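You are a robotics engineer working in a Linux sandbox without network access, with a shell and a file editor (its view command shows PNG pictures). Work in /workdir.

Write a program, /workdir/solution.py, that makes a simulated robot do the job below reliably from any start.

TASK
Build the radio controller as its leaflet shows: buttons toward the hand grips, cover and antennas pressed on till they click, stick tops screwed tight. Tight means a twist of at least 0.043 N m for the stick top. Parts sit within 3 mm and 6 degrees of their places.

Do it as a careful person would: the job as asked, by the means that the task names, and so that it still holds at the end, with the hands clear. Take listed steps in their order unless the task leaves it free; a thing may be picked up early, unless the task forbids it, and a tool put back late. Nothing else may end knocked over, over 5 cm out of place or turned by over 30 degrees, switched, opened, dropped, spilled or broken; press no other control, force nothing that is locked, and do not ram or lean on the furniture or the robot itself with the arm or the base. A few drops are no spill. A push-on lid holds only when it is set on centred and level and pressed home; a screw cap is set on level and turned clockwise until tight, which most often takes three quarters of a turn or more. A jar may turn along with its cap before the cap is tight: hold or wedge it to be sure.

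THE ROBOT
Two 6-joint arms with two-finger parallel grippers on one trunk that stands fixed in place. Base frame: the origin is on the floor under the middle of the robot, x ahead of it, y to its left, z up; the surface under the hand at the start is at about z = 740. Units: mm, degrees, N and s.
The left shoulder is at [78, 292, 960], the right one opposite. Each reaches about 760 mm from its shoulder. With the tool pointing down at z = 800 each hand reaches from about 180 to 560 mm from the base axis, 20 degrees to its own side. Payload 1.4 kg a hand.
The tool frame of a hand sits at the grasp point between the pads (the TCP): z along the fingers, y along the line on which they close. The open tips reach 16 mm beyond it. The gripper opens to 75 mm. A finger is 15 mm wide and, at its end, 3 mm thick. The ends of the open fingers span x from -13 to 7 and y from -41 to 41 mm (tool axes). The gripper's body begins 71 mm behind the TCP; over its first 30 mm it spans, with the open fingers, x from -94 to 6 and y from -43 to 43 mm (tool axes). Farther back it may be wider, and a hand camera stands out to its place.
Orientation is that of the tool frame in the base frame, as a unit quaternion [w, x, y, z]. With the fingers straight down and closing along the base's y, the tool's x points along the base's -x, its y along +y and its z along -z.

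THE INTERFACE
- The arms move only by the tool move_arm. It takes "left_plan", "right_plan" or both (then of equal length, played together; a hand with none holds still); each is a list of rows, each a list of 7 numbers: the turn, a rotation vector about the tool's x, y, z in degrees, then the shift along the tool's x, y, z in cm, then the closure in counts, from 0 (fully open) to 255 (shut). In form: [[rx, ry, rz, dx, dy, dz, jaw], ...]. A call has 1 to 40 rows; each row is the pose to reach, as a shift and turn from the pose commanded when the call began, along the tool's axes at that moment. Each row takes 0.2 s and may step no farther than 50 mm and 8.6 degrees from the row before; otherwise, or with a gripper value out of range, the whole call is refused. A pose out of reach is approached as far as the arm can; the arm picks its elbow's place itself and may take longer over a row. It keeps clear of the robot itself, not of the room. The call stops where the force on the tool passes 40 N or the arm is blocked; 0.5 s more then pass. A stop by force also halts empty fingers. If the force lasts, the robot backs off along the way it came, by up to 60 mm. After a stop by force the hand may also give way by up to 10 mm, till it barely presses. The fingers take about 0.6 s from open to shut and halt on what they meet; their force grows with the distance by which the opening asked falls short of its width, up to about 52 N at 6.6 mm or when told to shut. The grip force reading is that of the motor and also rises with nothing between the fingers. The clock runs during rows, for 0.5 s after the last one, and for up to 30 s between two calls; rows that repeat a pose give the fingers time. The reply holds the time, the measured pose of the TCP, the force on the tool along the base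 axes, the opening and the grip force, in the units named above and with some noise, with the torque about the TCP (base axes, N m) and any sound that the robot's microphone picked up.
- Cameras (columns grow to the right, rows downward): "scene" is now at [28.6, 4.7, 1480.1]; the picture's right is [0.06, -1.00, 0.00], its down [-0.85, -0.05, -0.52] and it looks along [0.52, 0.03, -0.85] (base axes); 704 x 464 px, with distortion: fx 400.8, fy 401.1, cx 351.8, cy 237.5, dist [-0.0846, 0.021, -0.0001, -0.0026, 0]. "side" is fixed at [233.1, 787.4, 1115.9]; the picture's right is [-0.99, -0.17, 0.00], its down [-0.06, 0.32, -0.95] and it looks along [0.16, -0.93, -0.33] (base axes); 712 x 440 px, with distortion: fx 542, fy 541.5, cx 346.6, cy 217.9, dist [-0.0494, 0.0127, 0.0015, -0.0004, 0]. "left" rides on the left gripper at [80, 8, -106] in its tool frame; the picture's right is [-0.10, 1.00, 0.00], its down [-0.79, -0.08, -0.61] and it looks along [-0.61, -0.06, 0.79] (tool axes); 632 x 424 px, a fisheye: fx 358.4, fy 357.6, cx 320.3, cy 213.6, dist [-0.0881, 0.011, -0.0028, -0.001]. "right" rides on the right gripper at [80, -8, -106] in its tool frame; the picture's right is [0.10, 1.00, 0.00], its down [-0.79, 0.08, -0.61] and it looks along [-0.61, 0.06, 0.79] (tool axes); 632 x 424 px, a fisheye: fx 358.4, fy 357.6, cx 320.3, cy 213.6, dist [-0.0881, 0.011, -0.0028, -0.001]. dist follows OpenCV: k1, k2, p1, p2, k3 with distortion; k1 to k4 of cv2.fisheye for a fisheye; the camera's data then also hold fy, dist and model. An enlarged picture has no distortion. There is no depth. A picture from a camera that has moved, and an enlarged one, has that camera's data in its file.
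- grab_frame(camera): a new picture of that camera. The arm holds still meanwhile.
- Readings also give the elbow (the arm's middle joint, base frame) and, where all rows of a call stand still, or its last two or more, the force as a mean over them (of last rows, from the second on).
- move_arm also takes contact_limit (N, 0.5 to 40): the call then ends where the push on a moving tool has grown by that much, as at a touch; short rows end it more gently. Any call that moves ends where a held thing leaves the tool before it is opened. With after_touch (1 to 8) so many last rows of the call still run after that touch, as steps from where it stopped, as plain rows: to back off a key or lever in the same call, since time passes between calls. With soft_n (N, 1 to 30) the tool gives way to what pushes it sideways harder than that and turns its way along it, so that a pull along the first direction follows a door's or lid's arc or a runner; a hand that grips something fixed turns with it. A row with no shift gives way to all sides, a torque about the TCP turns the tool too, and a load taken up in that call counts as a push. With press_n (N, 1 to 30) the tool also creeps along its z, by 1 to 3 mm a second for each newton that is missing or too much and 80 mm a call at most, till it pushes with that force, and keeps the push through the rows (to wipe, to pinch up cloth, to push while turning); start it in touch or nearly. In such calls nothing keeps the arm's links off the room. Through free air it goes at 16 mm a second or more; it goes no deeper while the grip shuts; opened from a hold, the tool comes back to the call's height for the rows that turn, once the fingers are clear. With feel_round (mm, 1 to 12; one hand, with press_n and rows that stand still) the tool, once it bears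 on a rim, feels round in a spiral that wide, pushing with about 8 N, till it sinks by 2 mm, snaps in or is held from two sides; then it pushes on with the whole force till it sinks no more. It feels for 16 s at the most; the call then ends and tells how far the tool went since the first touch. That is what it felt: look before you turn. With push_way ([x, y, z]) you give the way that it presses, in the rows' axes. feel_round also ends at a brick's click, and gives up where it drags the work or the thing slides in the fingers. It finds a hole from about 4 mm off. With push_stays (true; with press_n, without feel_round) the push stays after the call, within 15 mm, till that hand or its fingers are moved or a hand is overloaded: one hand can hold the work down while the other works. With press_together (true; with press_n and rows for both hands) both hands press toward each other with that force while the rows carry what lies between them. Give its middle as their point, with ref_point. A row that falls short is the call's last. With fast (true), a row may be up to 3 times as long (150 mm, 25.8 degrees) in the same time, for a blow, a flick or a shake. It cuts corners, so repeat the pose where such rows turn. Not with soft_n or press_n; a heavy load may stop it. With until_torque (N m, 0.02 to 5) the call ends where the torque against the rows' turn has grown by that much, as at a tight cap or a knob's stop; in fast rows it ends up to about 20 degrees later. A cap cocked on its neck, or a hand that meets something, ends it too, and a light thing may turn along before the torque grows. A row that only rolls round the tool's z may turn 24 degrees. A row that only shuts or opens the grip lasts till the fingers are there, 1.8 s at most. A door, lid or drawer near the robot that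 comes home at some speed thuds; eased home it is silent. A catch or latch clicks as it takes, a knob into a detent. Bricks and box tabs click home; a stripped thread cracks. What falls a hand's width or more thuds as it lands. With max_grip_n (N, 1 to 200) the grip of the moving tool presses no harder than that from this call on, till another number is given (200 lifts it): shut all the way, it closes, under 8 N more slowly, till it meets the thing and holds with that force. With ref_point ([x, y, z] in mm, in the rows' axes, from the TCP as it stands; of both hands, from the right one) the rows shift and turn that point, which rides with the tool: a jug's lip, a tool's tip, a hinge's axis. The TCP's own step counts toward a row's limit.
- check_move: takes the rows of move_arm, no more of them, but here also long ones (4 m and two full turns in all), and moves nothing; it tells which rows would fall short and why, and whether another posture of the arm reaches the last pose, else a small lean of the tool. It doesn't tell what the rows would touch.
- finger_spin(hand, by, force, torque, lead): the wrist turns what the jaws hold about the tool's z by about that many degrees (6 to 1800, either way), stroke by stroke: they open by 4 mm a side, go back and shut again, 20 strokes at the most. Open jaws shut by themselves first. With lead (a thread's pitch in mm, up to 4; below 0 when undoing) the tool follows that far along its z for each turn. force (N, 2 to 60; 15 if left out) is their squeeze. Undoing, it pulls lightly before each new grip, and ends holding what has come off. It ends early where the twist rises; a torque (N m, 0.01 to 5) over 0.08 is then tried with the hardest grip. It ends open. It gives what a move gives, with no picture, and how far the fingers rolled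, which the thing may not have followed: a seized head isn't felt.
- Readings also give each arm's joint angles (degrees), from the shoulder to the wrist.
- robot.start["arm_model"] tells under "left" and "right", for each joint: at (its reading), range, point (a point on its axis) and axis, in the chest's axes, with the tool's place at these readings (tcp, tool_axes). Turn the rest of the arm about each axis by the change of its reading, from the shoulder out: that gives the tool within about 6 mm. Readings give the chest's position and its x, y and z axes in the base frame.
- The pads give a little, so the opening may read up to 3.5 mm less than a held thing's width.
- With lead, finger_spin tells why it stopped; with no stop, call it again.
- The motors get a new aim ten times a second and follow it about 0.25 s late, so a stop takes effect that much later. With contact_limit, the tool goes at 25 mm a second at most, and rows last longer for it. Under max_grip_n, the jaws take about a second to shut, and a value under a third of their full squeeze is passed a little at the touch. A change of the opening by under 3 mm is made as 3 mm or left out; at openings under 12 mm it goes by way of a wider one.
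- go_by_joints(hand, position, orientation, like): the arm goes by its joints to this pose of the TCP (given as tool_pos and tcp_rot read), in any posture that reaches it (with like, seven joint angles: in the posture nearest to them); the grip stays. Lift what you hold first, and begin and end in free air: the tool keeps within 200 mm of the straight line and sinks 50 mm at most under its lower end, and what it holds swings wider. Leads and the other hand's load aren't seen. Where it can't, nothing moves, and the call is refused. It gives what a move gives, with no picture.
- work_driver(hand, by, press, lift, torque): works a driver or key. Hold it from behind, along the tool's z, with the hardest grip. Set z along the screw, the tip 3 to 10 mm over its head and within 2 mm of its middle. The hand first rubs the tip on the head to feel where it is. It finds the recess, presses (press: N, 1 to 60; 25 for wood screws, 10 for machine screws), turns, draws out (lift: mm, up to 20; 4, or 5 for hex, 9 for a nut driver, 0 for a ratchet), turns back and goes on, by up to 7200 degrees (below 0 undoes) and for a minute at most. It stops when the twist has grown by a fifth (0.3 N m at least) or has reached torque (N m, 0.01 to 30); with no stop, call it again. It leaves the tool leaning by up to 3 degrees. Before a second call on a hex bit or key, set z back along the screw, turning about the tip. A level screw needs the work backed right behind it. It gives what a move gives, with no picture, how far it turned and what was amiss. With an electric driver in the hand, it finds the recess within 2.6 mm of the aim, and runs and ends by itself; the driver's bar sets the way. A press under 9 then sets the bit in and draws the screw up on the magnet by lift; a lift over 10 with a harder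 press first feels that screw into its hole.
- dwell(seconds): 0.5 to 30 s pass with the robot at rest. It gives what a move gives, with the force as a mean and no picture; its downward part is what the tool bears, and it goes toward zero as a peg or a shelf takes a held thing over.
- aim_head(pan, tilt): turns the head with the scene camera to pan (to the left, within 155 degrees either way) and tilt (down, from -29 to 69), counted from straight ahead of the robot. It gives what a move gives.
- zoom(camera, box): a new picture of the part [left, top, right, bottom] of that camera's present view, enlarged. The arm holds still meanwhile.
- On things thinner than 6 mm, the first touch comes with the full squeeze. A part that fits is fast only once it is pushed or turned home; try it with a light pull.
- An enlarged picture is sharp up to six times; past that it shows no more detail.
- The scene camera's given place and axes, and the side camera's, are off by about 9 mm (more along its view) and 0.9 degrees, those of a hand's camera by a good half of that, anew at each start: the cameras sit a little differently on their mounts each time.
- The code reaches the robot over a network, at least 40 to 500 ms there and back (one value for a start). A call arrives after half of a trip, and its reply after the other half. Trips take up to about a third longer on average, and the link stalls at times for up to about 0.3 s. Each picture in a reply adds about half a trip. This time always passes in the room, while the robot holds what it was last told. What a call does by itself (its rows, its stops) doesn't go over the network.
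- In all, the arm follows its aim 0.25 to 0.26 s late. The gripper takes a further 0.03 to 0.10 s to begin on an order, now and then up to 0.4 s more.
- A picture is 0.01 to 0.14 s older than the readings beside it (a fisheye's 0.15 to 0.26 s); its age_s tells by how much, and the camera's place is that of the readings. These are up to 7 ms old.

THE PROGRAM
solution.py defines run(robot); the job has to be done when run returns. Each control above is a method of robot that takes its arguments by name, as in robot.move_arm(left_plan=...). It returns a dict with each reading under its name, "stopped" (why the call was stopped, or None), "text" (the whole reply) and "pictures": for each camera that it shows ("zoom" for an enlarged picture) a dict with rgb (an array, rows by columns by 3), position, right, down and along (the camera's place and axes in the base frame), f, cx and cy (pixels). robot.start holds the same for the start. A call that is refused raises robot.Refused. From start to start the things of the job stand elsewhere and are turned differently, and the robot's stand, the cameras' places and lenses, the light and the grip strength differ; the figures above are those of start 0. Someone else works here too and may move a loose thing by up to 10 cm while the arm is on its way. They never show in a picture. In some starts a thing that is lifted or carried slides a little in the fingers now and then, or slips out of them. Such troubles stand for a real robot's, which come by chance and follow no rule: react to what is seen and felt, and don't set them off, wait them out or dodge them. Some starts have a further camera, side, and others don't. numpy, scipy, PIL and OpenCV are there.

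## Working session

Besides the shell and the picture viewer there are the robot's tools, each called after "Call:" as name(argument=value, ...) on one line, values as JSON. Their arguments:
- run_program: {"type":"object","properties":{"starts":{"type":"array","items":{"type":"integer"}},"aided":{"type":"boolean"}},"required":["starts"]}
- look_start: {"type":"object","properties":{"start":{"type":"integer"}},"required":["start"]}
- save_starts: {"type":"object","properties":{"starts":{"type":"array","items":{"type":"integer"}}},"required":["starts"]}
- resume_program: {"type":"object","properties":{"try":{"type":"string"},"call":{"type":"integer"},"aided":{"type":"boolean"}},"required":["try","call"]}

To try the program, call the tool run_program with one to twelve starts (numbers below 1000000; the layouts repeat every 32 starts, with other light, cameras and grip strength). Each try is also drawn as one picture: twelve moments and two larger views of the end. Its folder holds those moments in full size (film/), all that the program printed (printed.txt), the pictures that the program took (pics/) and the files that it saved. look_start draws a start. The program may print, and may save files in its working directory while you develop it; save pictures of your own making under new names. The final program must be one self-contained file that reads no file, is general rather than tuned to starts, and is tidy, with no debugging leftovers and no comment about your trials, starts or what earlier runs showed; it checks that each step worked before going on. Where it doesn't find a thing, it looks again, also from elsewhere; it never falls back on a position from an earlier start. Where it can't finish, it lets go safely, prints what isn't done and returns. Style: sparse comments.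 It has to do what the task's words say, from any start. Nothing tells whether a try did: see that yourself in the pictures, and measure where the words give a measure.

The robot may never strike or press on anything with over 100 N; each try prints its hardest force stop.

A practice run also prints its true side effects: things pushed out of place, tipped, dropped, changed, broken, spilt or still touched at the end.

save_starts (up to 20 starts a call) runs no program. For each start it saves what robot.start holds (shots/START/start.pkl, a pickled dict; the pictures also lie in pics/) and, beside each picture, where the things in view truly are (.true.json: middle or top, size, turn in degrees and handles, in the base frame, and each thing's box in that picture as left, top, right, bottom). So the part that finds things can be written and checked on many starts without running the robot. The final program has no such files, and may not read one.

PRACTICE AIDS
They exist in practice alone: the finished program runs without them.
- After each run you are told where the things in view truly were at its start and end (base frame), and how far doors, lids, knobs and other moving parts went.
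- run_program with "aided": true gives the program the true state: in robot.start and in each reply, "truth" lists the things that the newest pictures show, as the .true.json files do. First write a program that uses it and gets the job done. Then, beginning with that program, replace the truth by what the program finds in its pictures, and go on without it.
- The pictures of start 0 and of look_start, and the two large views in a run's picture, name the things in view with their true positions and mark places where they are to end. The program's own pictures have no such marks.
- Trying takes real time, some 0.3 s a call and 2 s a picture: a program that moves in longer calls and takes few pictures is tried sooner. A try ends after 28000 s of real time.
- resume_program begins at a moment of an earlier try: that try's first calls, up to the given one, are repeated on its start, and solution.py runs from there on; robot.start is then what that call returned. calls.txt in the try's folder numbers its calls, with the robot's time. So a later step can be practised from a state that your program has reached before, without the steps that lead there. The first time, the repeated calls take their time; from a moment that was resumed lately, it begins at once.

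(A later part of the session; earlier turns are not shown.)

```bash
cd /workdir/dev; wc -l src/*; cat src/a_head.py src/b_shapes.py src/c_models.py
```

```text
  152 src/a_head.py
  133 src/b_shapes.py
  201 src/c_models.py
  209 src/d_vision.py
  158 src/e_belief.py
   88 src/f_world.py
  294 src/g_eyes.py
  112 src/h_space.py
  116 src/i_motion.py
  218 src/j_plan.py
  294 src/k_job.py
   48 src/x_exp.py
   34 src/x_log.py
    4 src/x_run.py
 2061 total
import contextlib
import copy
import functools
import itertools

import cv2
import numpy as np
from scipy.linalg import block_diag
from scipy.spatial import ConvexHull
from scipy.spatial.transform import Rotation

HANDS = ('left', 'right')
TABLE = 740.0
UP = np.array([0.0, 0.0, 1.0])


# ---------------------------------------------------------------- geometry

def turn(vec):
    return cv2.Rodrigues(np.radians(np.asarray(vec, float)))[0]


def turn_of(R):
    return Rotation.from_matrix(R[:3, :3]).as_rotvec(degrees=True)


def frame(p=(0, 0, 0), R=None):
    T = np.eye(4)
    T[:3, 3] = p
    if R is not None:
        T[:3, :3] = R
    return T


def flat(x, y, yaw=0.0, z=TABLE):
    return frame((x, y, z), turn((0, 0, yaw)))


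def inv(T):
    return frame(-T[:3, :3].T @ T[:3, 3], T[:3, :3].T)


def apply(T, pts):
    return np.asarray(pts, float) @ T[:3, :3].T + T[:3, 3]


def raised(T, dz):
    return frame((0, 0, dz)) @ T


def yaw_of(T):
    return np.degrees(np.arctan2(T[1, 0] - T[0, 1], T[0, 0] + T[1, 1]))


def bearing(v):
    return np.degrees(np.arctan2(v[1], v[0]))


def lean_of(T):
    return np.degrees(np.arccos(np.clip(T[2, 2], -1, 1)))


def norm(v):
    return np.linalg.norm(v, axis=-1)


def unit(v):
    return v / np.maximum(norm(v), 1e-9)[..., None]


def gap_between(A, B):
    return norm(A[:3, 3] - B[:3, 3]), norm(turn_of(inv(A) @ B))


def blend(A, B, s):
    return frame(A[:3, 3] + s * (B[:3, 3] - A[:3, 3]), A[:3, :3] @ turn(s * turn_of(inv(A) @ B)))


def ramp(x, zero, one):
    return np.clip((x - zero) / (one - zero), 0, 1)


def nudge(T, d):
    """T shifted by d[:3] mm and turned by d[3:] degrees in its own axes."""
    return T @ frame(d[:3], turn(d[3:]))


def offset(A, B):
    D = inv(A) @ B
    return np.r_[D[:3, 3], turn_of(D)]


def carry(T):
    """Matrix that restates a small nudge of a frame as the nudge of a frame T that rides on it."""
    Rt, (x, y, z) = T[:3, :3].T, T[:3, 3]
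    M = np.zeros((6, 6))
    M[:3, :3] = M[3:, 3:] = Rt
    M[:3, 3:] = np.radians(Rt @ [[0, z, -y], [-z, 0, x], [y, -x, 0]])
    return M


def tool_down(p, heading, tilt=0.0):
    """Tool pose whose camera looks toward `heading`, with the fingers leaning that way by `tilt`."""
    return frame(p, turn((0, 0, heading)) @ turn((0, 180 - tilt, 0)))


# -------------------------------------------------------------- kinematics

BASE = {'left': np.array([60.0, 300.0, 960.0]), 'right': np.array([60.0, -300.0, 960.0])}
WRIST_TO_TCP = np.array([44.0, 0.0, 166.3])
FLIP = np.diag([-1.0, 1.0, -1.0])
UPPER, FORE, FORE_BEND, WRIST = 264.0, np.hypot(245, 60), np.degrees(np.arctan2(60, 245)), 74.0
JOINT_AXES = (2, 1, 1, 1, 0, 2)
JOINT_LOW = np.array([-148.0, -88, -76, -178, -88, -118])
JOINT_HIGH = np.array([148.0, 118, 85, -2, 88, 118])


def joints_from_reading(hand, q):
    s = -1 if hand == 'left' else 1
    return np.array([s * q[0], q[1], q[3] - 90, q[4] - 90, -s * (q[5] - 90), -s * q[6]])


def joints_to_reading(hand, a):
    s = -1 if hand == 'left' else 1
    return [float(v) for v in (s * a[0], a[1], 0, a[2] + 90, a[3] + 90, 90 - s * a[4], -s * a[5])]


def chain(hand, a):
    """Frames of the six joints and of the tool."""
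    steps = ((BASE[hand], (0, 0, a[0])), ((20, 0, 0), (0, a[1], 0)), ((0, 0, UPPER), (0, a[2], 0)),
             ((245, 0, 60), (0, a[3], 0)), ((0, 0, -WRIST), (a[4], 0, 0)), ((0, 0, 0), (0, 0, a[5])))
    T, out = np.eye(4), []
    for p, r in steps:
        T = T @ frame(p, turn(r))
        out.append(T)
    return out + [T @ frame(FLIP @ WRIST_TO_TCP, FLIP)]


def solve_arm(hand, T):
    """Joint angles for a tool pose, and how much reach is to spare in mm."""
    w = T[:3, 3] - T[:3, :3] @ WRIST_TO_TCP - BASE[hand]
    a0 = bearing(w)
    M = turn((0, 0, -a0)) @ T[:3, :3] @ FLIP
    pitch = np.arctan2(M[0, 2], M[2, 2])
    r, z = np.hypot(w[0], w[1]) - 20 + WRIST * np.sin(pitch), w[2] + WRIST * np.cos(pitch)
    span = np.hypot(r, z)
    d = np.clip(span, 20, UPPER + FORE - 1e-6)
    a1 = np.degrees(np.arctan2(r, z) - np.arccos((UPPER ** 2 + d * d - FORE ** 2) / (2 * UPPER * d)))
    a2 = 90 + FORE_BEND - np.degrees(np.arccos((UPPER ** 2 + FORE ** 2 - d * d) / (2 * UPPER * FORE)))
    a = [a0, a1, a2, np.degrees(pitch) - a1 - a2, -np.degrees(np.arcsin(np.clip(M[1, 2], -1, 1))),
         np.degrees(np.arctan2(M[1, 0], M[1, 1]))]
    return np.array(a), UPPER + FORE - span


# ------------------------------------------------------------------ shapes

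def circle(r, x=0.0, y=0.0, n=32):
    a = np.arange(n) * 2 * np.pi / n
    return np.c_[x + r * np.cos(a), y + r * np.sin(a)]


def arc(x, y, r, first, last, n=7):
    a = np.radians(np.linspace(first, last, n))
    return np.c_[x + r * np.cos(a), y + r * np.sin(a)]


def oblong(w, h, r=0.0, x=0.0, y=0.0):
    corners = ((1, 1), (-1, 1), (-1, -1), (1, -1))
    return np.vstack([arc(x + i * (w / 2 - r), y + j * (h / 2 - r), r, 90 * k, 90 * k + 90, 7 if r else 1)
                      for k, (i, j) in enumerate(corners)])


def at_height(outline, z):
    return np.c_[outline, np.full(len(outline), float(z))]


def along(a, b, pitch):
    n = max(1, int(round(norm(b - a) / pitch)))
    return a + (b - a) * ((np.arange(n) + 0.5) / n)[:, None]


def wall_normals(low, high):
    return unit(np.cross(np.roll(low + high, -1, 0) - low - high, high - low))


def convex(low, z0, high, z1):
    low, high = at_height(low, z0), at_height(high, z1)
    n = wall_normals(low, high)
    return np.vstack([np.c_[n, (n * low).sum(1)], [0, 0, 1, z1], [0, 0, -1, -z0]])


def ray_spans(planes, eye, pts):
    """Where the rays from eye to pts enter and leave a convex body, as shares of their length."""
    room, rate = planes[:, 3] - planes[:, :3] @ eye, (pts - eye) @ planes[:, :3].T
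    t = room / np.where(np.abs(rate) < 1e-9, 1e-9, rate)
    return np.where(rate < -1e-9, t, 0).max(1, initial=0), np.where(rate >= -1e-9, t, 1).min(1, initial=1)


class Shape:
    """Edge points, coloured spots and convex bodies of a thing, with its foot at z = 0."""

    def __init__(self, size, period, pitch):
        self.size, self.period, self.pitch = np.array(size, float), period, pitch
        self.radius = norm(self.size) / 2
        self.middle = np.array([0, 0, size[2] / 2])
        self.lying = frame((0, size[2] / 2, size[1] / 2), turn((90, 0, 0)))
        self.edges = np.zeros((0, 14))
        self.spots, self.solids, self.voids = {}, [], []

    def edge(self, a, b, n1, n2, inner=1.0, outer=1.0):
        """`outer` weighs the edge where it is an outline, `inner` where both its faces show."""
        pts = along(np.array(a, float), np.array(b, float), self.pitch)
        share = min(1.0, norm(np.subtract(b, a)) / self.pitch)
        rest = np.r_[unit(np.subtract(b, a)), n1, n2, inner * share, outer * share]
        self.edges = np.vstack([self.edges, np.c_[pts, np.tile(rest, (len(pts), 1))]])

    def mark(self, outline, z, weight=1.0):
        ring = at_height(outline, z)
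        for a, b in zip(ring, np.roll(ring, -1, 0)):
            self.edge(a, b, UP, UP, weight)

    def loft(self, levels, corners=0.0, sides=1.0):
        """Levels run upward, each as (outline, z, inner weight, outer weight)."""
        rings = [at_height(level[0], level[1]) for level in levels]
        up = np.tile(UP, (len(rings[0]), 1))
        faces = [-up] + [wall_normals(a, b) for a, b in zip(rings, rings[1:])] + [up]
        for k, ring in enumerate(rings):
            for i, point in enumerate(ring):
                self.edge(point, ring[(i + 1) % len(ring)], faces[k][i], faces[k + 1][i], *levels[k][2:])
                if k:
                    self.edge(rings[k - 1][i], point, faces[k][i - 1], faces[k][i], corners, sides)

    def solid(self, outline, z0, z1, top=None):
        self.solids.append(convex(outline, z0, outline if top is None else top, z1) - [0, 0, 0, 0.15])

    def void(self, outline, z0, z1):
        self.voids.append(convex(outline, z0, outline, z1) + [0, 0, 0, 0.15])

    def paint(self, colour, outline, z, wall=False):
        pts = at_height(np.array(outline, float), z)
        normals = np.tile(UP, (len(pts), 1))
        if wall:
            normals = np.repeat(wall_normals(pts, pts + UP), 3, 0)
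            step = np.roll(pts, -1, 0) - pts
            pts = (pts[:, None] + step[:, None] * np.array([0.15, 0.5, 0.85])[:, None]).reshape(-1, 3)
        self.spots[colour] = np.vstack([self.spots.get(colour, np.zeros((0, 6))), np.c_[pts, normals]])

    def distance(self, pts):
        return np.min([(pts @ body[:, :3].T - body[:, 3]).max(1) for body in self.solids], 0)

    def box_distance(self, pts):
        return (np.abs(pts - self.middle) - self.size / 2).max(1)

    def skin(self):
        """Points all over the thing's bounding box."""
        pts = np.array(list(itertools.product(*(np.linspace(-d, d, 2 + int(d / 6)) for d in self.size / 2)))) + self.middle
        return pts[self.box_distance(pts) > -1]

    def heights(self, T):
        return apply(T, self.edges[:, :3])[:, 2]

    def hides(self, eye, pts):
        gaps = [ray_spans(v, eye, pts) for v in self.voids]
        depth = np.zeros(len(pts))
        for body in self.solids:
            t0, t1 = ray_spans(body, eye, pts)
            depth += np.maximum(t1 - t0, 0) - sum(np.maximum(np.minimum(t1, b) - np.maximum(t0, a), 0) for a, b in gaps)
        return depth * norm(pts - eye) > 0.1

    def outline(self, eye):
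        """Edge points, tangents and weights that show from eye."""
        e = self.edges
        sight = unit(eye - e[:, :3])
        first, second = (sight * e[:, 6:9]).sum(1) > 0, (sight * e[:, 9:12]).sum(1) > 0
        weight = np.where(first & second, e[:, 12], np.where(first | second, e[:, 13], 0))
        keep = np.flatnonzero(weight > 0)
        keep = keep[~self.hides(eye, e[keep, :3])]
        return e[keep, :3], e[keep, 3:6], weight[keep]

    def spots_from(self, eye):
        out = {}
        for colour, s in self.spots.items():
            pts = s[(unit(eye - s[:, :3]) * s[:, 3:]).sum(1) > 0.2, :3]
            out[colour] = pts[~self.hides(eye, pts)]
        return out


DECK, FLOOR = 15.9, 4.9
SHOULDER, STEM_TIP, THREAD, PITCH = 36.2, 45.0, 4.2, 0.7
POCKETS = {'red': (-46, 0), 'blue': (46, 0), 'battery': (0, 0), 'module': (0, 43)}
PEGS = ((-54, 43), (54, 43))
# Hue, its sure and its farthest deviation, its least and its sure saturation.
HUES = {'red': (358, 11, 18, 0.22, 0.5), 'orange': (20, 10, 17, 0.3, 0.6), 'yellow': (46, 10, 17, 0.26, 0.55),
        'blue': (219, 14, 22, 0.36, 0.58), 'teal': (198, 10, 17, 0.3, 0.5)}


def grid(xs, ys):
    return list(itertools.product(xs, ys))


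def shell_shape():
    s = Shape((160, 124, 25), 360, 2.0)
    half = np.vstack([arc(33, -42.8, 7, 90, 0), arc(58.3, -43.6, 18.3, 180, 270),
                      arc(61.7, -43.6, 18.3, 270, 360), arc(63.5, 39.5, 16.5, 0, 90)])
    rim = np.vstack([half, half[::-1] * [-1, 1]])
    s.mark(rim, DECK)
    s.loft([(rim, 0, 0, 0.3), (rim, FLOOR, 0.3, 0), (rim, DECK, 0, 0)], sides=0.3)
    s.paint('any', grid((-72, 72), (-45, -15, 15, 40)) + grid((-55, -36, 36, 55), (-31, 50)), DECK)
    s.solid(oblong(160, 91.8, 16.5, 0, 10.1), 0, DECK)
    for x, y in PEGS:
        s.solid(oblong(40, 56, 18.3, np.sign(x) * 60, -33.9), 0, DECK)
        s.loft([(circle(3, x, y, 24), DECK, 1, 1), (circle(3, x, y, 24), 22.3, 0, 1), (circle(2.1, x, y, 24), 24.7, 0, 1)])
        s.solid(circle(3, x, y, 8), DECK, 24)
    for name, size in (('red', (40.5, 40.5)), ('blue', (40.5, 40.5)), ('battery', (30.5, 46.5)), ('module', (44.4, 14.4))):
        mouth = oblong(*size, 0, *POCKETS[name])
        s.mark(mouth, DECK)
        s.void(mouth, FLOOR, DECK + 1)
        if name in HUES:
            s.mark(mouth, FLOOR)
            s.paint(name, np.vstack([circle(16, *POCKETS[name], 12), circle(8, *POCKETS[name], 6)]), FLOOR)
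    return s


def block_shape(size, height, corner, colour, period, foot=1.2):
    s = Shape(size, period, 1.5)
    w, h = size[:2]
    rim = oblong(w, h, corner)
    s.loft([(oblong(w - 2 * foot, h - 2 * foot, corner - foot), 0, 0, 1), (rim, foot, 0, 1), (rim, height, 0.5, 1)])
    s.solid(rim[np.arange(28) % 7 % 3 == 0], foot, height)
    if height > 10:
        s.paint(colour, oblong(w, h), 0.25 * height, wall=True)
        s.paint(colour, oblong(w, h), 0.75 * height, wall=True)
    return s


def lathe(s, profile):
    """Profile rows: radius, z, inner weight, outer weight."""
    s.loft([(circle(r, n=32 if r > 2 else 16), *rest) for r, *rest in profile])
    for (r0, z0, *_), (r1, z1, *_) in zip(profile, profile[1:]):
        if z1 - z0 > 1:
            s.solid(circle(r0, n=16), z0 - 0.15, z1 + 0.15, circle(r1, n=16))


def gimbal_shape(colour):
    s = block_shape((40, 40, 45), 21.95, 3.3, colour, 90)
    for x, y in oblong(32, 32):
        s.mark(circle(1.74, x, y, 16), 22.4)
    lathe(s, [(14.3, 22, 1, 1), (14.3, 25.3, 0, 1), (11, 29.2, 0, 1), (4, 31.3, 0.5, 1), (4, 36.2, 0.5, 1)])
    lathe(s, [(2, 36.2, 0, 0), (2, 42.8, 0, 1), (1, 45, 0, 1)])
    s.paint(colour, circle(17.5, n=12), 22)
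    return s


def battery_shape():
    s = block_shape((46, 30, 21), 20.6, 2.1, 'yellow', 180)
    s.paint('yellow', grid((-19, -7, 7, 19), (-12, 12)), 20.6)
    return s


def module_shape():
    s = block_shape((44, 14, 26), 25.7, 2.1, 'orange', 180)
    s.paint('orange', grid((-19, 19), (-4, 0, 4)), 25.7)
    for x in range(-15, 16, 5):
        s.mark(oblong(1.65, 9, 0, x), 26.2, 0.5)
    return s


def cover_shape():
    s = Shape((148, 58, 14.5), 360, 2.0)
    rim = oblong(148, 58, 8)
    s.loft([(rim, 0, 0, 0.5), (rim, 14.2, 1, 1)])
    s.solid(rim, 0, 14.2)
    for x in (-46, 46):
        s.mark(circle(15, x), 14.2)
        s.void(circle(15, x, 0, 16), -1, 15)
    for outline in [oblong(44.1, 28, 0, 0, 8), oblong(38.2, 22.2, 0, 0, 8)] + [circle(4, x, -17, 16) for x in (-14, 0, 14)]:
        s.mark(outline, 14.6)
    s.paint('any', grid((-68, -26, 26, 68), (-20, 0, 20)), 14.2)
    s.paint('teal', grid((-14, 0, 14), (2, 14)), 14.6)
    return s


def top_shape():
    s = Shape((15, 15, 16.7), 0, 1.0)
    lathe(s, [(7.03, 0, 0, 1), (7.03, 10.5, 0.3, 1), (6.9, 10.8, 0, 0), (7.47, 15.55, 0.3, 1), (7.08, 16.6, 1, 1)])
    s.paint('any', circle(4, n=6), 16.7)
    return s


def antenna_shape():
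    s = Shape((14, 14, 84), 0, 1.5)
    lathe(s, [(6.9, 0, 0, 1), (6.9, 11.7, 0, 1), (6.45, 12, 0, 0), (6.45, 39, 0, 1), (4.45, 81.9, 0, 1), (3, 84, 0, 1)])
    s.loft([(circle(6.6), 16.1, 1, 1), (circle(6.6), 19.3, 1, 1)])
    for z in (6, 28, 45, 65):
        s.paint('black', circle(7.6 - max(z - 30, 0) * 0.05, n=6), z, wall=True)
    s.paint('orange', circle(7, n=8), 17.7, wall=True)
    return s


def strip_shape():
    s = block_shape((100, 44, 17), 7.8, 1.2, 'any', 180, foot=0.4)
    s.paint('any', grid((-44, -12, 0, 12, 44), (-16, 0, 16)), 7.8)
    return s


def leaflet_shape():
    s = Shape((420, 390, 265), 360, 8.0)
    page = frame(R=turn((62, 0, 0)))
    lines = [((-210, h), (210, h)) for h in (0, 95, 181, 297)] + [((x, 0), (x, 297)) for x in (-210, 210)]
    for a, b in lines + [((0, 8), (0, 267))]:
        s.edge(apply(page, (*a, 0)), apply(page, (*b, 0)), page[:3, 2], page[:3, 2])
    s.solid(oblong(420, 195, 0, 0, 99), 0, 265, oblong(420, 52, 0, 0, 169))
    sheet = grid(np.linspace(-195, 195, 7), (14, 90, 180)) + grid((-195, 195), (40, 65, 120, 150, 220, 280))
    s.spots['white'] = np.c_[apply(page, at_height(sheet, 0)), np.tile(page[:3, 2], (len(sheet), 1))]
    beside = apply(page, at_height(grid((-228, 228), (0, 25, 50, 80, 110, 150, 200)), 0))
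    s.spots['mat'] = np.c_[beside, np.tile(page[:3, 2], (len(beside), 1))]
    s.paint('mat', grid(np.linspace(-200, 200, 11), (-16,)), 0)
    return s


# A finger from its tip backward: z, x of its slanted edge, thickness.
FINGER = np.array([(16, -5, 2.84), (-1.1, -23, 5.8), (-20, -52, 15.0), (-42, -100, 29.0)])
FINGER_EDGE, TIP = 6.3, 16.0


def span(x0, x1, y0, y1):
    return oblong(abs(x1 - x0), abs(y1 - y0), 0, (x0 + x1) / 2, (y0 + y1) / 2)


def fingertips_shape(gap):
    s = Shape((20, gap + 12, 0), 360, 1.0)
    for side in (-1, 1):
        def trace(points, weight=1.0):
            points = (np.array(points) + [0, gap / 2, 0]) * [1, side, 1]
                s.edge(a, b, (1, 0, 0), (1, 0, 0), weight)
        trace([(FINGER_EDGE, thick, z) for z, _, thick in FINGER[:2]])
        trace([(FINGER_EDGE, 0, TIP), (FINGER_EDGE, FINGER[0, 2], TIP)], 3.0)
        trace([(FINGER_EDGE, 0, TIP), (-5, 0, TIP), (-22, 0.78, 0), (-50, 4.4, -19)])
    return s


@functools.cache
def gripper_shape(gap, spare):
    s = Shape((400, 400, 0), 360, 1.0)
    for side in (-1, 1):
        cuts = [span(x - spare, FINGER_EDGE + spare, side * (gap / 2 - spare), side * (gap / 2 + thick + spare))
                for _, x, thick in FINGER]
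        for k in range(3):
            s.solid(cuts[k + 1], FINGER[k + 1, 0], FINGER[k, 0] + spare, cuts[k])
    s.solid(span(-96 - spare, 8 + spare, -46 - spare, 46 + spare), -72, -41 + spare)
    s.solid(circle(38 + spare, -44, 0, 8), -260, -71)
    return s


def fence(outline, z, pitch):
    ring = at_height(outline, z)
    return np.vstack([ring] + [along(a, b, pitch) for a, b in zip(ring, np.roll(ring, -1, 0)) if norm(b - a) > pitch])


FINGER_SKIN = np.vstack([fence(span(np.interp(-z, -FINGER[:, 0], FINGER[:, 1]), FINGER_EDGE,
                                    0, np.interp(-z, -FINGER[:, 0], FINGER[:, 2])), z, 6 if z > -12 else 10)
                         for z in (16, 12, 8, 3, -3, -10, -17, -25, -33, -41)])
BODY_SKIN = np.vstack([at_height(grid(np.linspace(-95, 6, 11), np.linspace(-45, 45, 11)), -42),
                       fence(span(-95, 6, -45, 45), -70, 14)]
                      + [at_height(circle(36, -44, 0, 12), z) for z in (-95, -130, -170, -200)]
                      + [along(np.array([0.0, 0, -120]), np.array([75.0, 0, -116]), 9)])
CAMERA_SKIN = {hand: apply(frame((90, 9 * side, -120), turn((0, 0, 5.7 * side)) @ turn((0, -37.5, 0))),
                           list(itertools.product((-12.5, 0, 12.5), repeat=3))) for hand, side in zip(HANDS, (1, -1))}


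def gripper_skin(hand, gap):
    finger = FINGER_SKIN + [0, gap / 2, 0]
    return np.vstack([finger, finger * [1, -1, 1], BODY_SKIN, CAMERA_SKIN[hand]])


def link_shape(outline, z0, z1):
    s = Shape((500, 500, 0), 360, 1.0)
    s.solid(outline, z0, z1)
    return s


WRIST_OUTLINE = oblong(138, 72, 28, 31)[np.arange(28) % 7 % 3 == 0]
WRIST_SKIN = np.vstack([fence(WRIST_OUTLINE, z, 30) for z in (-104, -45)] + [at_height(circle(40, n=10), 20)])
LINKS = [link_shape(circle(50, n=8), -110, 45), link_shape(oblong(90, 90), -45, 310),
         link_shape(span(-45, 285, -42, 42), -40, 100), link_shape(WRIST_OUTLINE, -108, 40)]
```

```bash
cd /workdir/dev; cat src/d_vision.py src/e_belief.py
```

```text
# ------------------------------------------------------------------ vision

CAUTION = 0.5


def pose_of_picture(pic):
    return frame(pic['position'], Rotation.from_matrix(np.c_[pic['right'], pic['down'], pic['along']]).as_matrix())


class Fit:
    """A shape's pose in a camera's frame, with the evidence for it."""

    def __init__(self, T, root, rest=0.0, edges=1.0, colour=1.0, seen=1.0):
        self.T, self.root, self.rest = T, root, rest
        self.edges, self.colour, self.seen = edges, colour, seen
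        self.score = edges + 0.5 * colour

    def turned(self, yaw):
        """The same fit for a round shape that is turned about its axis."""
        D = flat(0, 0, yaw, 0)
        return Fit(self.T @ D, self.root @ carry(inv(D)), self.rest, self.edges, self.colour, self.seen)

    def misfit(self, T):
        return self.root @ offset(self.T, T) - self.rest


class View:
    """A picture without distortion, in which shapes are sought and fitted."""

    def __init__(self, pic, camera, gains):
        self.rgb, self.camera = np.ascontiguousarray(pic['rgb']), camera
        self.f, self.centre = float(pic['f']), np.array([pic['cx'], pic['cy']], float)
        self.size = np.array(self.rgb.shape[1::-1])
        self.filled = cv2.erode(pic.get('filled', np.ones(self.rgb.shape[:2], np.uint8)), np.ones((9, 9), np.uint8),
                                borderValue=0) > 0
        soft = cv2.GaussianBlur(self.rgb * np.float32(gains), (0, 0), 0.8)
        self.tone = cv2.transform(soft, np.array([[0.33, 0.45, 0.22], [0.9, -0.9, 0], [0.5, 0.5, -1]], np.float32))
        self.hsv = cv2.cvtColor(soft / 255, cv2.COLOR_RGB2HSV)
        self.maps, self.slopes = {}, None

    def pixels(self, pts):
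        return pts[..., :2] / np.maximum(pts[..., 2:], 1.0) * self.f + self.centre

    def rays(self, uv):
        uv = (np.asarray(uv, float) - self.centre) / self.f
        return np.concatenate([uv, np.ones_like(uv[..., :1])], -1)

    def read(self, layer, pts):
        uv = np.clip(self.pixels(pts) + 0.5, 0, self.size - 1).astype(int)
        return layer[uv[..., 1], uv[..., 0]]

    def colour(self, name):
        if name not in self.maps:
            hue, sat, val = cv2.split(self.hsv)
            if name in HUES:
                mid, near, far, least, sure = HUES[name]
                m = ramp(np.abs((hue - mid + 180) % 360 - 180), far, near) * ramp(sat, least, sure)
                m *= ramp(val * sat, 0.03, 0.07)
            elif name == 'mat':
                m = ramp(np.abs(hue - 213), 26, 16) * ramp(sat, 0.12, 0.19) * ramp(sat, 0.56, 0.48) * ramp(val, 0.1, 0.16)
            elif name == 'any':
                m = 1 - self.colour('mat')
            else:
                mat = self.colour('mat') > 0.5
                level = float(np.median(val[mat] if mat.mean() > 0.03 else val))
                pale = np.maximum(ramp(sat, 0.22, 0.13), ramp(np.abs(hue - 212), 40, 80) * ramp(sat, 0.45, 0.33))
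                m = {'black': ramp(val / level, 0.62, 0.42), 'grey': pale * ramp(val / level, 0.35, 0.55),
                     'white': pale * ramp(val / level, 0.7, 1.0)}[name]
            self.maps[name] = (m * self.filled).astype(np.float32)
        return self.maps[name]

    def slope(self, k):
        """Clearness of edges across the k-th of eight directions."""
        if self.slopes is None:
            gx, gy = (cv2.Sobel(self.tone, cv2.CV_32F, i, 1 - i) / 8 for i in (1, 0))
            scale = 1 / (faintest(self.tone[..., 0]) ** 2)
            self.slopes = [(a * b).sum(2) * scale for a, b in ((gx, gx), (gx, gy), (gy, gy))]
        if k not in self.maps:
            (xx, xy, yy), c, s = self.slopes, np.cos(k * np.pi / 8), np.sin(k * np.pi / 8)
            power = xx * c * c + 2 * xy * c * s + yy * s * s
            self.maps[k] = ((power / (xx + yy + 1.5)) ** 2).astype(np.float32)
        return self.maps[k]

    def clear(self, pts, others):
        keep = self.read(self.filled, pts) & (pts[:, 2] > 15)
        for shape, T in others:
            back = inv(T)
            keep[keep] = ~shape.hides(back[:3, 3], apply(back, pts[keep]))
        return keep

    def features(self, shape, T, others):
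        eye = inv(T)[:3, 3]
        pts, tangents, weight = shape.outline(eye)
        keep = self.clear(apply(T, pts), others)
        spots = {c: p[self.clear(apply(T, p), others)] for c, p in shape.spots_from(eye).items()}
        return pts[keep], tangents[keep], weight[keep], spots, weight[keep].sum() / np.clip(weight.sum(), 1, 350)

    def lines(self, T, pts, tangents):
        uv = self.pixels(apply(T, pts))
        run = self.pixels(apply(T, pts + 0.1 * tangents)) - uv
        return uv, unit(run)[:, ::-1] * [1, -1], norm(run) * 10

    def search(self, shape, T, reach, others=()):
        """Slide the shape over the picture by up to `reach` mm. Returns the best score and pose."""
        pts, tangents, weight, spots, _ = self.features(shape, T, others)
        if len(pts) < 10:
            return 0.0, T
        uv, normal, length = self.lines(T, pts, tangents)
        weight = weight * length / (weight * length).sum()
        middle = apply(T, pts.mean(0))
        scale = self.f / middle[2]
        cell = int(max(1, min(round(reach * scale / 14), round(shape.radius * scale / 22))))
        n = int(min(np.ceil(reach * scale / cell), 90))
        sector = np.round(np.arctan2(normal[:, 1], normal[:, 0]) * 8 / np.pi).astype(int) % 8
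        layers = [(k, uv[sector == k], weight[sector == k]) for k in range(8)]
        count = sum(map(len, spots.values()))
        layers += [(c, self.pixels(apply(T, p)), np.full(len(p), 0.6 / max(count, 1))) for c, p in spots.items()]
        total = np.zeros((2 * n + 1, 2 * n + 1), np.float32)
        for key, where, share in layers:
            if len(where):
                padded = cv2.copyMakeBorder(self.coarse(key, cell), n, n + 1, n, n + 1, cv2.BORDER_CONSTANT)
                for (u, v), w in zip(((where + 0.5) // cell).astype(int), share):
                    total += np.float32(w) * padded[v:v + 2 * n + 1, u:u + 2 * n + 1]
        steps = np.arange(-n, n + 1) / n
        total -= 0.02 * (steps ** 2 + steps[:, None] ** 2)
        v, u = np.unravel_index(total.argmax(), total.shape)
        return float(total[v, u]), frame(np.array([u - n, v - n, 0]) * cell / scale) @ T

    def coarse(self, key, cell):
        if (key, cell) not in self.maps:
            if isinstance(key, str):
                m = self.colour(key)
            else:
                m = cv2.dilate(cv2.blur(self.slope(key), (3, 3)), np.ones((cell | 1, cell | 1), np.uint8))
            w, h = self.size // cell
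            self.maps[key, cell] = cv2.resize(m[:h * cell, :w * cell], (int(w), int(h)), interpolation=cv2.INTER_AREA)
        return self.maps[key, cell]

    def crossings(self, uv, normal, reach):
        """For each point the four clearest edges along its normal: their distances in px and their clearness."""
        steps = np.arange(-reach - 2, reach + 3)
        grid = uv[:, None, None] + normal[:, None, None] * steps[:, None, None] \
            + (normal[:, ::-1] * [1, -1])[:, None, None] * np.array([-2.0, 0, 2])[:, None]
        grid = grid.reshape(len(uv), -1, 2).astype(np.float32)
        band = cv2.remap(self.tone, grid, None, cv2.INTER_LINEAR, borderMode=cv2.BORDER_REPLICATE)
        band = band.reshape(len(uv), len(steps), 3, 3)
        line = band.mean(2)
        slope = norm(line[:, 2:] - line[:, :-2]) / 2
        before, here, after = slope[:, :-2], slope[:, 1:-1], slope[:, 2:]
        askew = norm(band[:, 2:-2, 2] - band[:, 2:-2, 0]) / 4
        clearness = here ** 2 / (here ** 2 + faintest(line[:, 2:-2, 0]) ** 2 + 6 * askew ** 2)
        clearness *= (here >= before) & (here > after)
        place = steps[2:-2] + 0.5 * (before - after) / np.minimum(before - 2 * here + after, -1e-6)
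        best = np.argsort(-clearness * np.sqrt(here), 1)[:, :4]
        place, clearness = np.take_along_axis(place, best, 1), np.take_along_axis(clearness, best, 1)
        return np.clip(place, -reach - 1, reach + 1), clearness ** 2

    def fit(self, shape, T, prior, spread, others=(), slack=2.5):
        """Draw the shape's edges onto the picture's, from up to `slack` mm off, with a prior pose and covariance."""
        stiffness = np.linalg.inv(spread + np.eye(6) * 1e-6)
        scale = self.f / max(apply(T, shape.middle)[2], 30)
        finest = max(0.6, 0.16 * scale)
        for width in np.geomspace(max(slack * scale / 2, finest), finest, 4):
            pts, tangents, weight, spots, seen = self.features(shape, T, others)
            if len(pts) < 10:
                return None
            uv0, normal, length = self.lines(T, pts, tangents)
            weight = weight * np.minimum(length / scale, 1)
            place, clearness = self.crossings(uv0, normal, int(min(2.5 * width + 2, 40)))
            # Neighbouring points share their errors, so that all together count as a few.
            trust = min(1.0, 16 / weight.sum()) / max(0.25, 0.07 * scale, width / 4) ** 2
            for _ in range(5):
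                cam = apply(T, pts)
                miss = place - ((self.pixels(cam) - uv0) * normal).sum(1)[:, None]
                like = clearness * np.exp(-0.5 * (miss / width) ** 2)
                pick = like.argmax(1)[:, None]
                miss, like = np.take_along_axis(miss, pick, 1)[:, 0], np.take_along_axis(like, pick, 1)[:, 0]
                pull = np.c_[normal, -(normal * cam[:, :2]).sum(1) / cam[:, 2]] * (self.f / cam[:, 2:]) @ T[:3, :3]
                J = np.c_[pull, np.radians(np.cross(pts, pull))]
                if not shape.period:
                    J[:, 5] = 0
                w = weight * like * trust
                info, push = J.T @ (J * w[:, None]), J.T @ (w * miss)
                step = np.linalg.solve(info + stiffness, push + stiffness @ offset(T, prior))
                T = nudge(T, step)
        values, axes = np.linalg.eigh(info)
        values = np.sqrt(np.maximum(values, 1e-9))
        rest = axes.T @ (push - info @ step) / values * (values > 1e-3)
        near = np.sqrt(like * np.exp(0.25 * np.minimum(miss / width, 6).clip(-6) ** 2))
        return Fit(T, CAUTION * values[:, None] * axes.T, CAUTION * rest, float(np.average(near, weights=weight)),
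                   float(np.mean(self.colours(T, spots) or 1.0)), seen)

    def colours(self, T, spots):
        return [v for name, pts in spots.items() for v in self.read(self.colour(name), apply(T, pts))]

    def patches(self, name):
        """Rays through the patches of a colour, with the solid angles that they fill."""
        for level in (0.7, 0.35):
            _, _, stats, middles = cv2.connectedComponentsWithStats((self.colour(name) > level).astype(np.uint8))
            for ray, area in zip(self.rays(middles[1:]), stats[1:, 4]):
                if area >= 6:
                    yield unit(ray), area / self.f ** 2 / norm(ray) ** 3


def faintest(level):
    """Slope, in grey levels a pixel, of an edge that just stands out of the grain."""
    return 1.2 + 0.008 * level


# ------------------------------------------------------------------ belief

def spread_of(shift, tilt):
    return np.diag(np.r_[np.ones(3) * shift, np.ones(3) * tilt] ** 2)


def spread_in(T, shift, tilt):
    """Covariance in a frame's own axes, for deviations given in the axes in which it has the pose T."""
    M = carry(frame(R=T[:3, :3]))
    return M @ spread_of(shift, tilt) @ M.T


class Node:
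    """A frame that rides on another one at a roughly known pose."""

    def __init__(self, parent=None, T=np.eye(4)):
        self.parent, self.T, self.at = parent, T, slice(0, 0)

    def pose(self):
        return self.parent.pose() @ self.T if self.parent else self.T

    def slope(self, n):
        if not self.parent:
            return np.zeros((6, n))
        J = carry(self.T) @ self.parent.slope(n)
        J[:, self.at] += np.eye(6)
        return J

    def shift(self, d):
        self.T = nudge(self.T, d)


class Arm(Node):
    """The true tool frame: the readings plus joint offsets, joint play, sag and a shift of the whole."""
    PLAY = np.array([0.11, 0.13, 0.11, 0.2, 0.25, 0.25])
    # Reach that is left unused, as an arm that is stretched straight keeps swinging.
    SPARE = 4.5

    def __init__(self, hand):
        super().__init__()
        self.hand, self.errors, self.links = hand, np.zeros(21), None
        self.joints, self.rounding, self.gap, self.force = None, None, None, None

    def prior(self):
        ahead = solve_arm(self.hand, tool_down(BASE[self.hand] + (340, 0, -100), 0))[0]
        A = np.diag(np.r_[0.6, 0.6, 0.6, 3, 3, 3, self.PLAY, 0.2, 0.25, 0.1, 1, 0.7, 0.2, 3, 3, 3])
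        A[18:, :6] = -FLIP @ self.levers(chain(self.hand, ahead))[:3] @ A[:6, :6]
        return A @ A.T

    def read(self, reply):
        self.joints = joints_from_reading(self.hand, reply[self.hand + '_joint angles'])
        self.rounding = reply[self.hand + '_tool_pos'] - chain(self.hand, self.joints)[-1][:3, 3]
        self.gap, self.force = reply[self.hand + '_finger_gap'], np.array(reply[self.hand + '_force'])
        self.links = None

    @staticmethod
    def loads(a):
        pitch, roll = np.radians([a[1:4].sum(), a[4]])
        return np.array([a[0] / 60, (a[1] - 30) / 30, a[2] / 30, np.sin(pitch), np.sin(roll), a[5] / 90])

    @staticmethod
    def levers(links):
        return np.array([carry(inv(T) @ links[-1])[:, 3 + k] for T, k in zip(links, JOINT_AXES)]).T

    def bend(self, a):
        return self.errors[:6] + self.errors[6:12] + self.errors[12:18] * self.loads(a)

    def pose(self):
        if self.links is None:
            shift = frame(self.errors[18:] + self.rounding)
            self.links = [shift @ T for T in chain(self.hand, self.joints + self.bend(self.joints))]
        return self.links[-1]

    def slope(self, n):
        J, R = np.zeros((6, n)), self.pose()[:3, :3]
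        levers = self.levers(self.links)
        J[:, self.at] = np.hstack([levers, levers, levers * self.loads(self.joints), np.vstack([R.T, 0 * R])])
        return J

    def shift(self, d):
        self.errors, self.links = self.errors + d, None

    def joints_for(self, T):
        """Joint readings that truly put the tool at T, and the reach to spare."""
        a, spare = solve_arm(self.hand, frame(-self.errors[18:]) @ T)
        return a - self.bend(a - self.bend(a)), spare

    def within_reach(self, T):
        outward = unit((apply(T, -WRIST_TO_TCP) - BASE[self.hand]) * [1, 1, 0])
        return frame(1.15 * min(self.joints_for(T)[1] - self.SPARE - 0.1, 0) * outward) @ T


class Belief:
    """Kalman filter over all nodes."""

    def __init__(self):
        self.nodes, self.P = [], np.zeros((0, 0))

    def add(self, node, spread):
        node.at = slice(len(self.P), len(self.P) + len(spread))
        self.P = block_diag(self.P, spread) if self.nodes else spread
        self.nodes.append(node)
        return node

    def relative(self, a, b):
        T, n = inv(a.pose()) @ b.pose(), len(self.P)
        return T, b.slope(n) - carry(T) @ a.slope(n)

    def expect(self, a, b):
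        T, J = self.relative(a, b)
        return T, J @ self.P @ J.T

    def surprise(self, a, b, fit):
        T, S = self.expect(a, b)
        r = fit.misfit(T)
        return r @ np.linalg.solve(fit.root @ S @ fit.root.T + np.eye(len(r)), r)

    def observe(self, a, b, fit):
        total = np.zeros(len(self.P))
        for _ in range(3):
            T, J = self.relative(a, b)
            H = fit.root @ J
            K = np.linalg.solve(H @ self.P @ H.T + np.eye(len(H)), H @ self.P).T
            step = K @ (H @ total - fit.misfit(T)) - total
            total += step
            for node in self.nodes:
                node.shift(step[node.at])
        A = np.eye(len(self.P)) - K @ H
        self.P = A @ self.P @ A.T + K @ K.T

    def attach(self, node, parent):
        A = np.eye(len(self.P))
        node.T, A[node.at] = self.relative(parent, node)
        node.parent, self.P = parent, A @ self.P @ A.T

    def relabel(self, node, D):
        """Swap a symmetric thing's frame for another that fits it as well."""
        A = np.eye(len(self.P))
        A[node.at, node.at] = carry(D)
        node.T, self.P = node.T @ D, A @ self.P @ A.T

    def put(self, node, parent, T, spread):
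        node.parent, node.T = parent, T
        self.P[node.at] = self.P[:, node.at] = 0
        self.loosen(node, spread)

    def loosen(self, node, spread):
        self.P[node.at, node.at] += spread

    def shake(self, arm, keep):
        """After a move only the share `keep` of the joints' play is as before."""
        play = np.arange(6, 12) + arm.at.start
        self.P[play] *= keep
        self.P[:, play] *= keep
        self.P[play, play] += (1 - keep ** 2) * arm.PLAY ** 2
        arm.shift(np.r_[np.zeros(6), (keep - 1) * arm.errors[6:12], np.zeros(9)])
```

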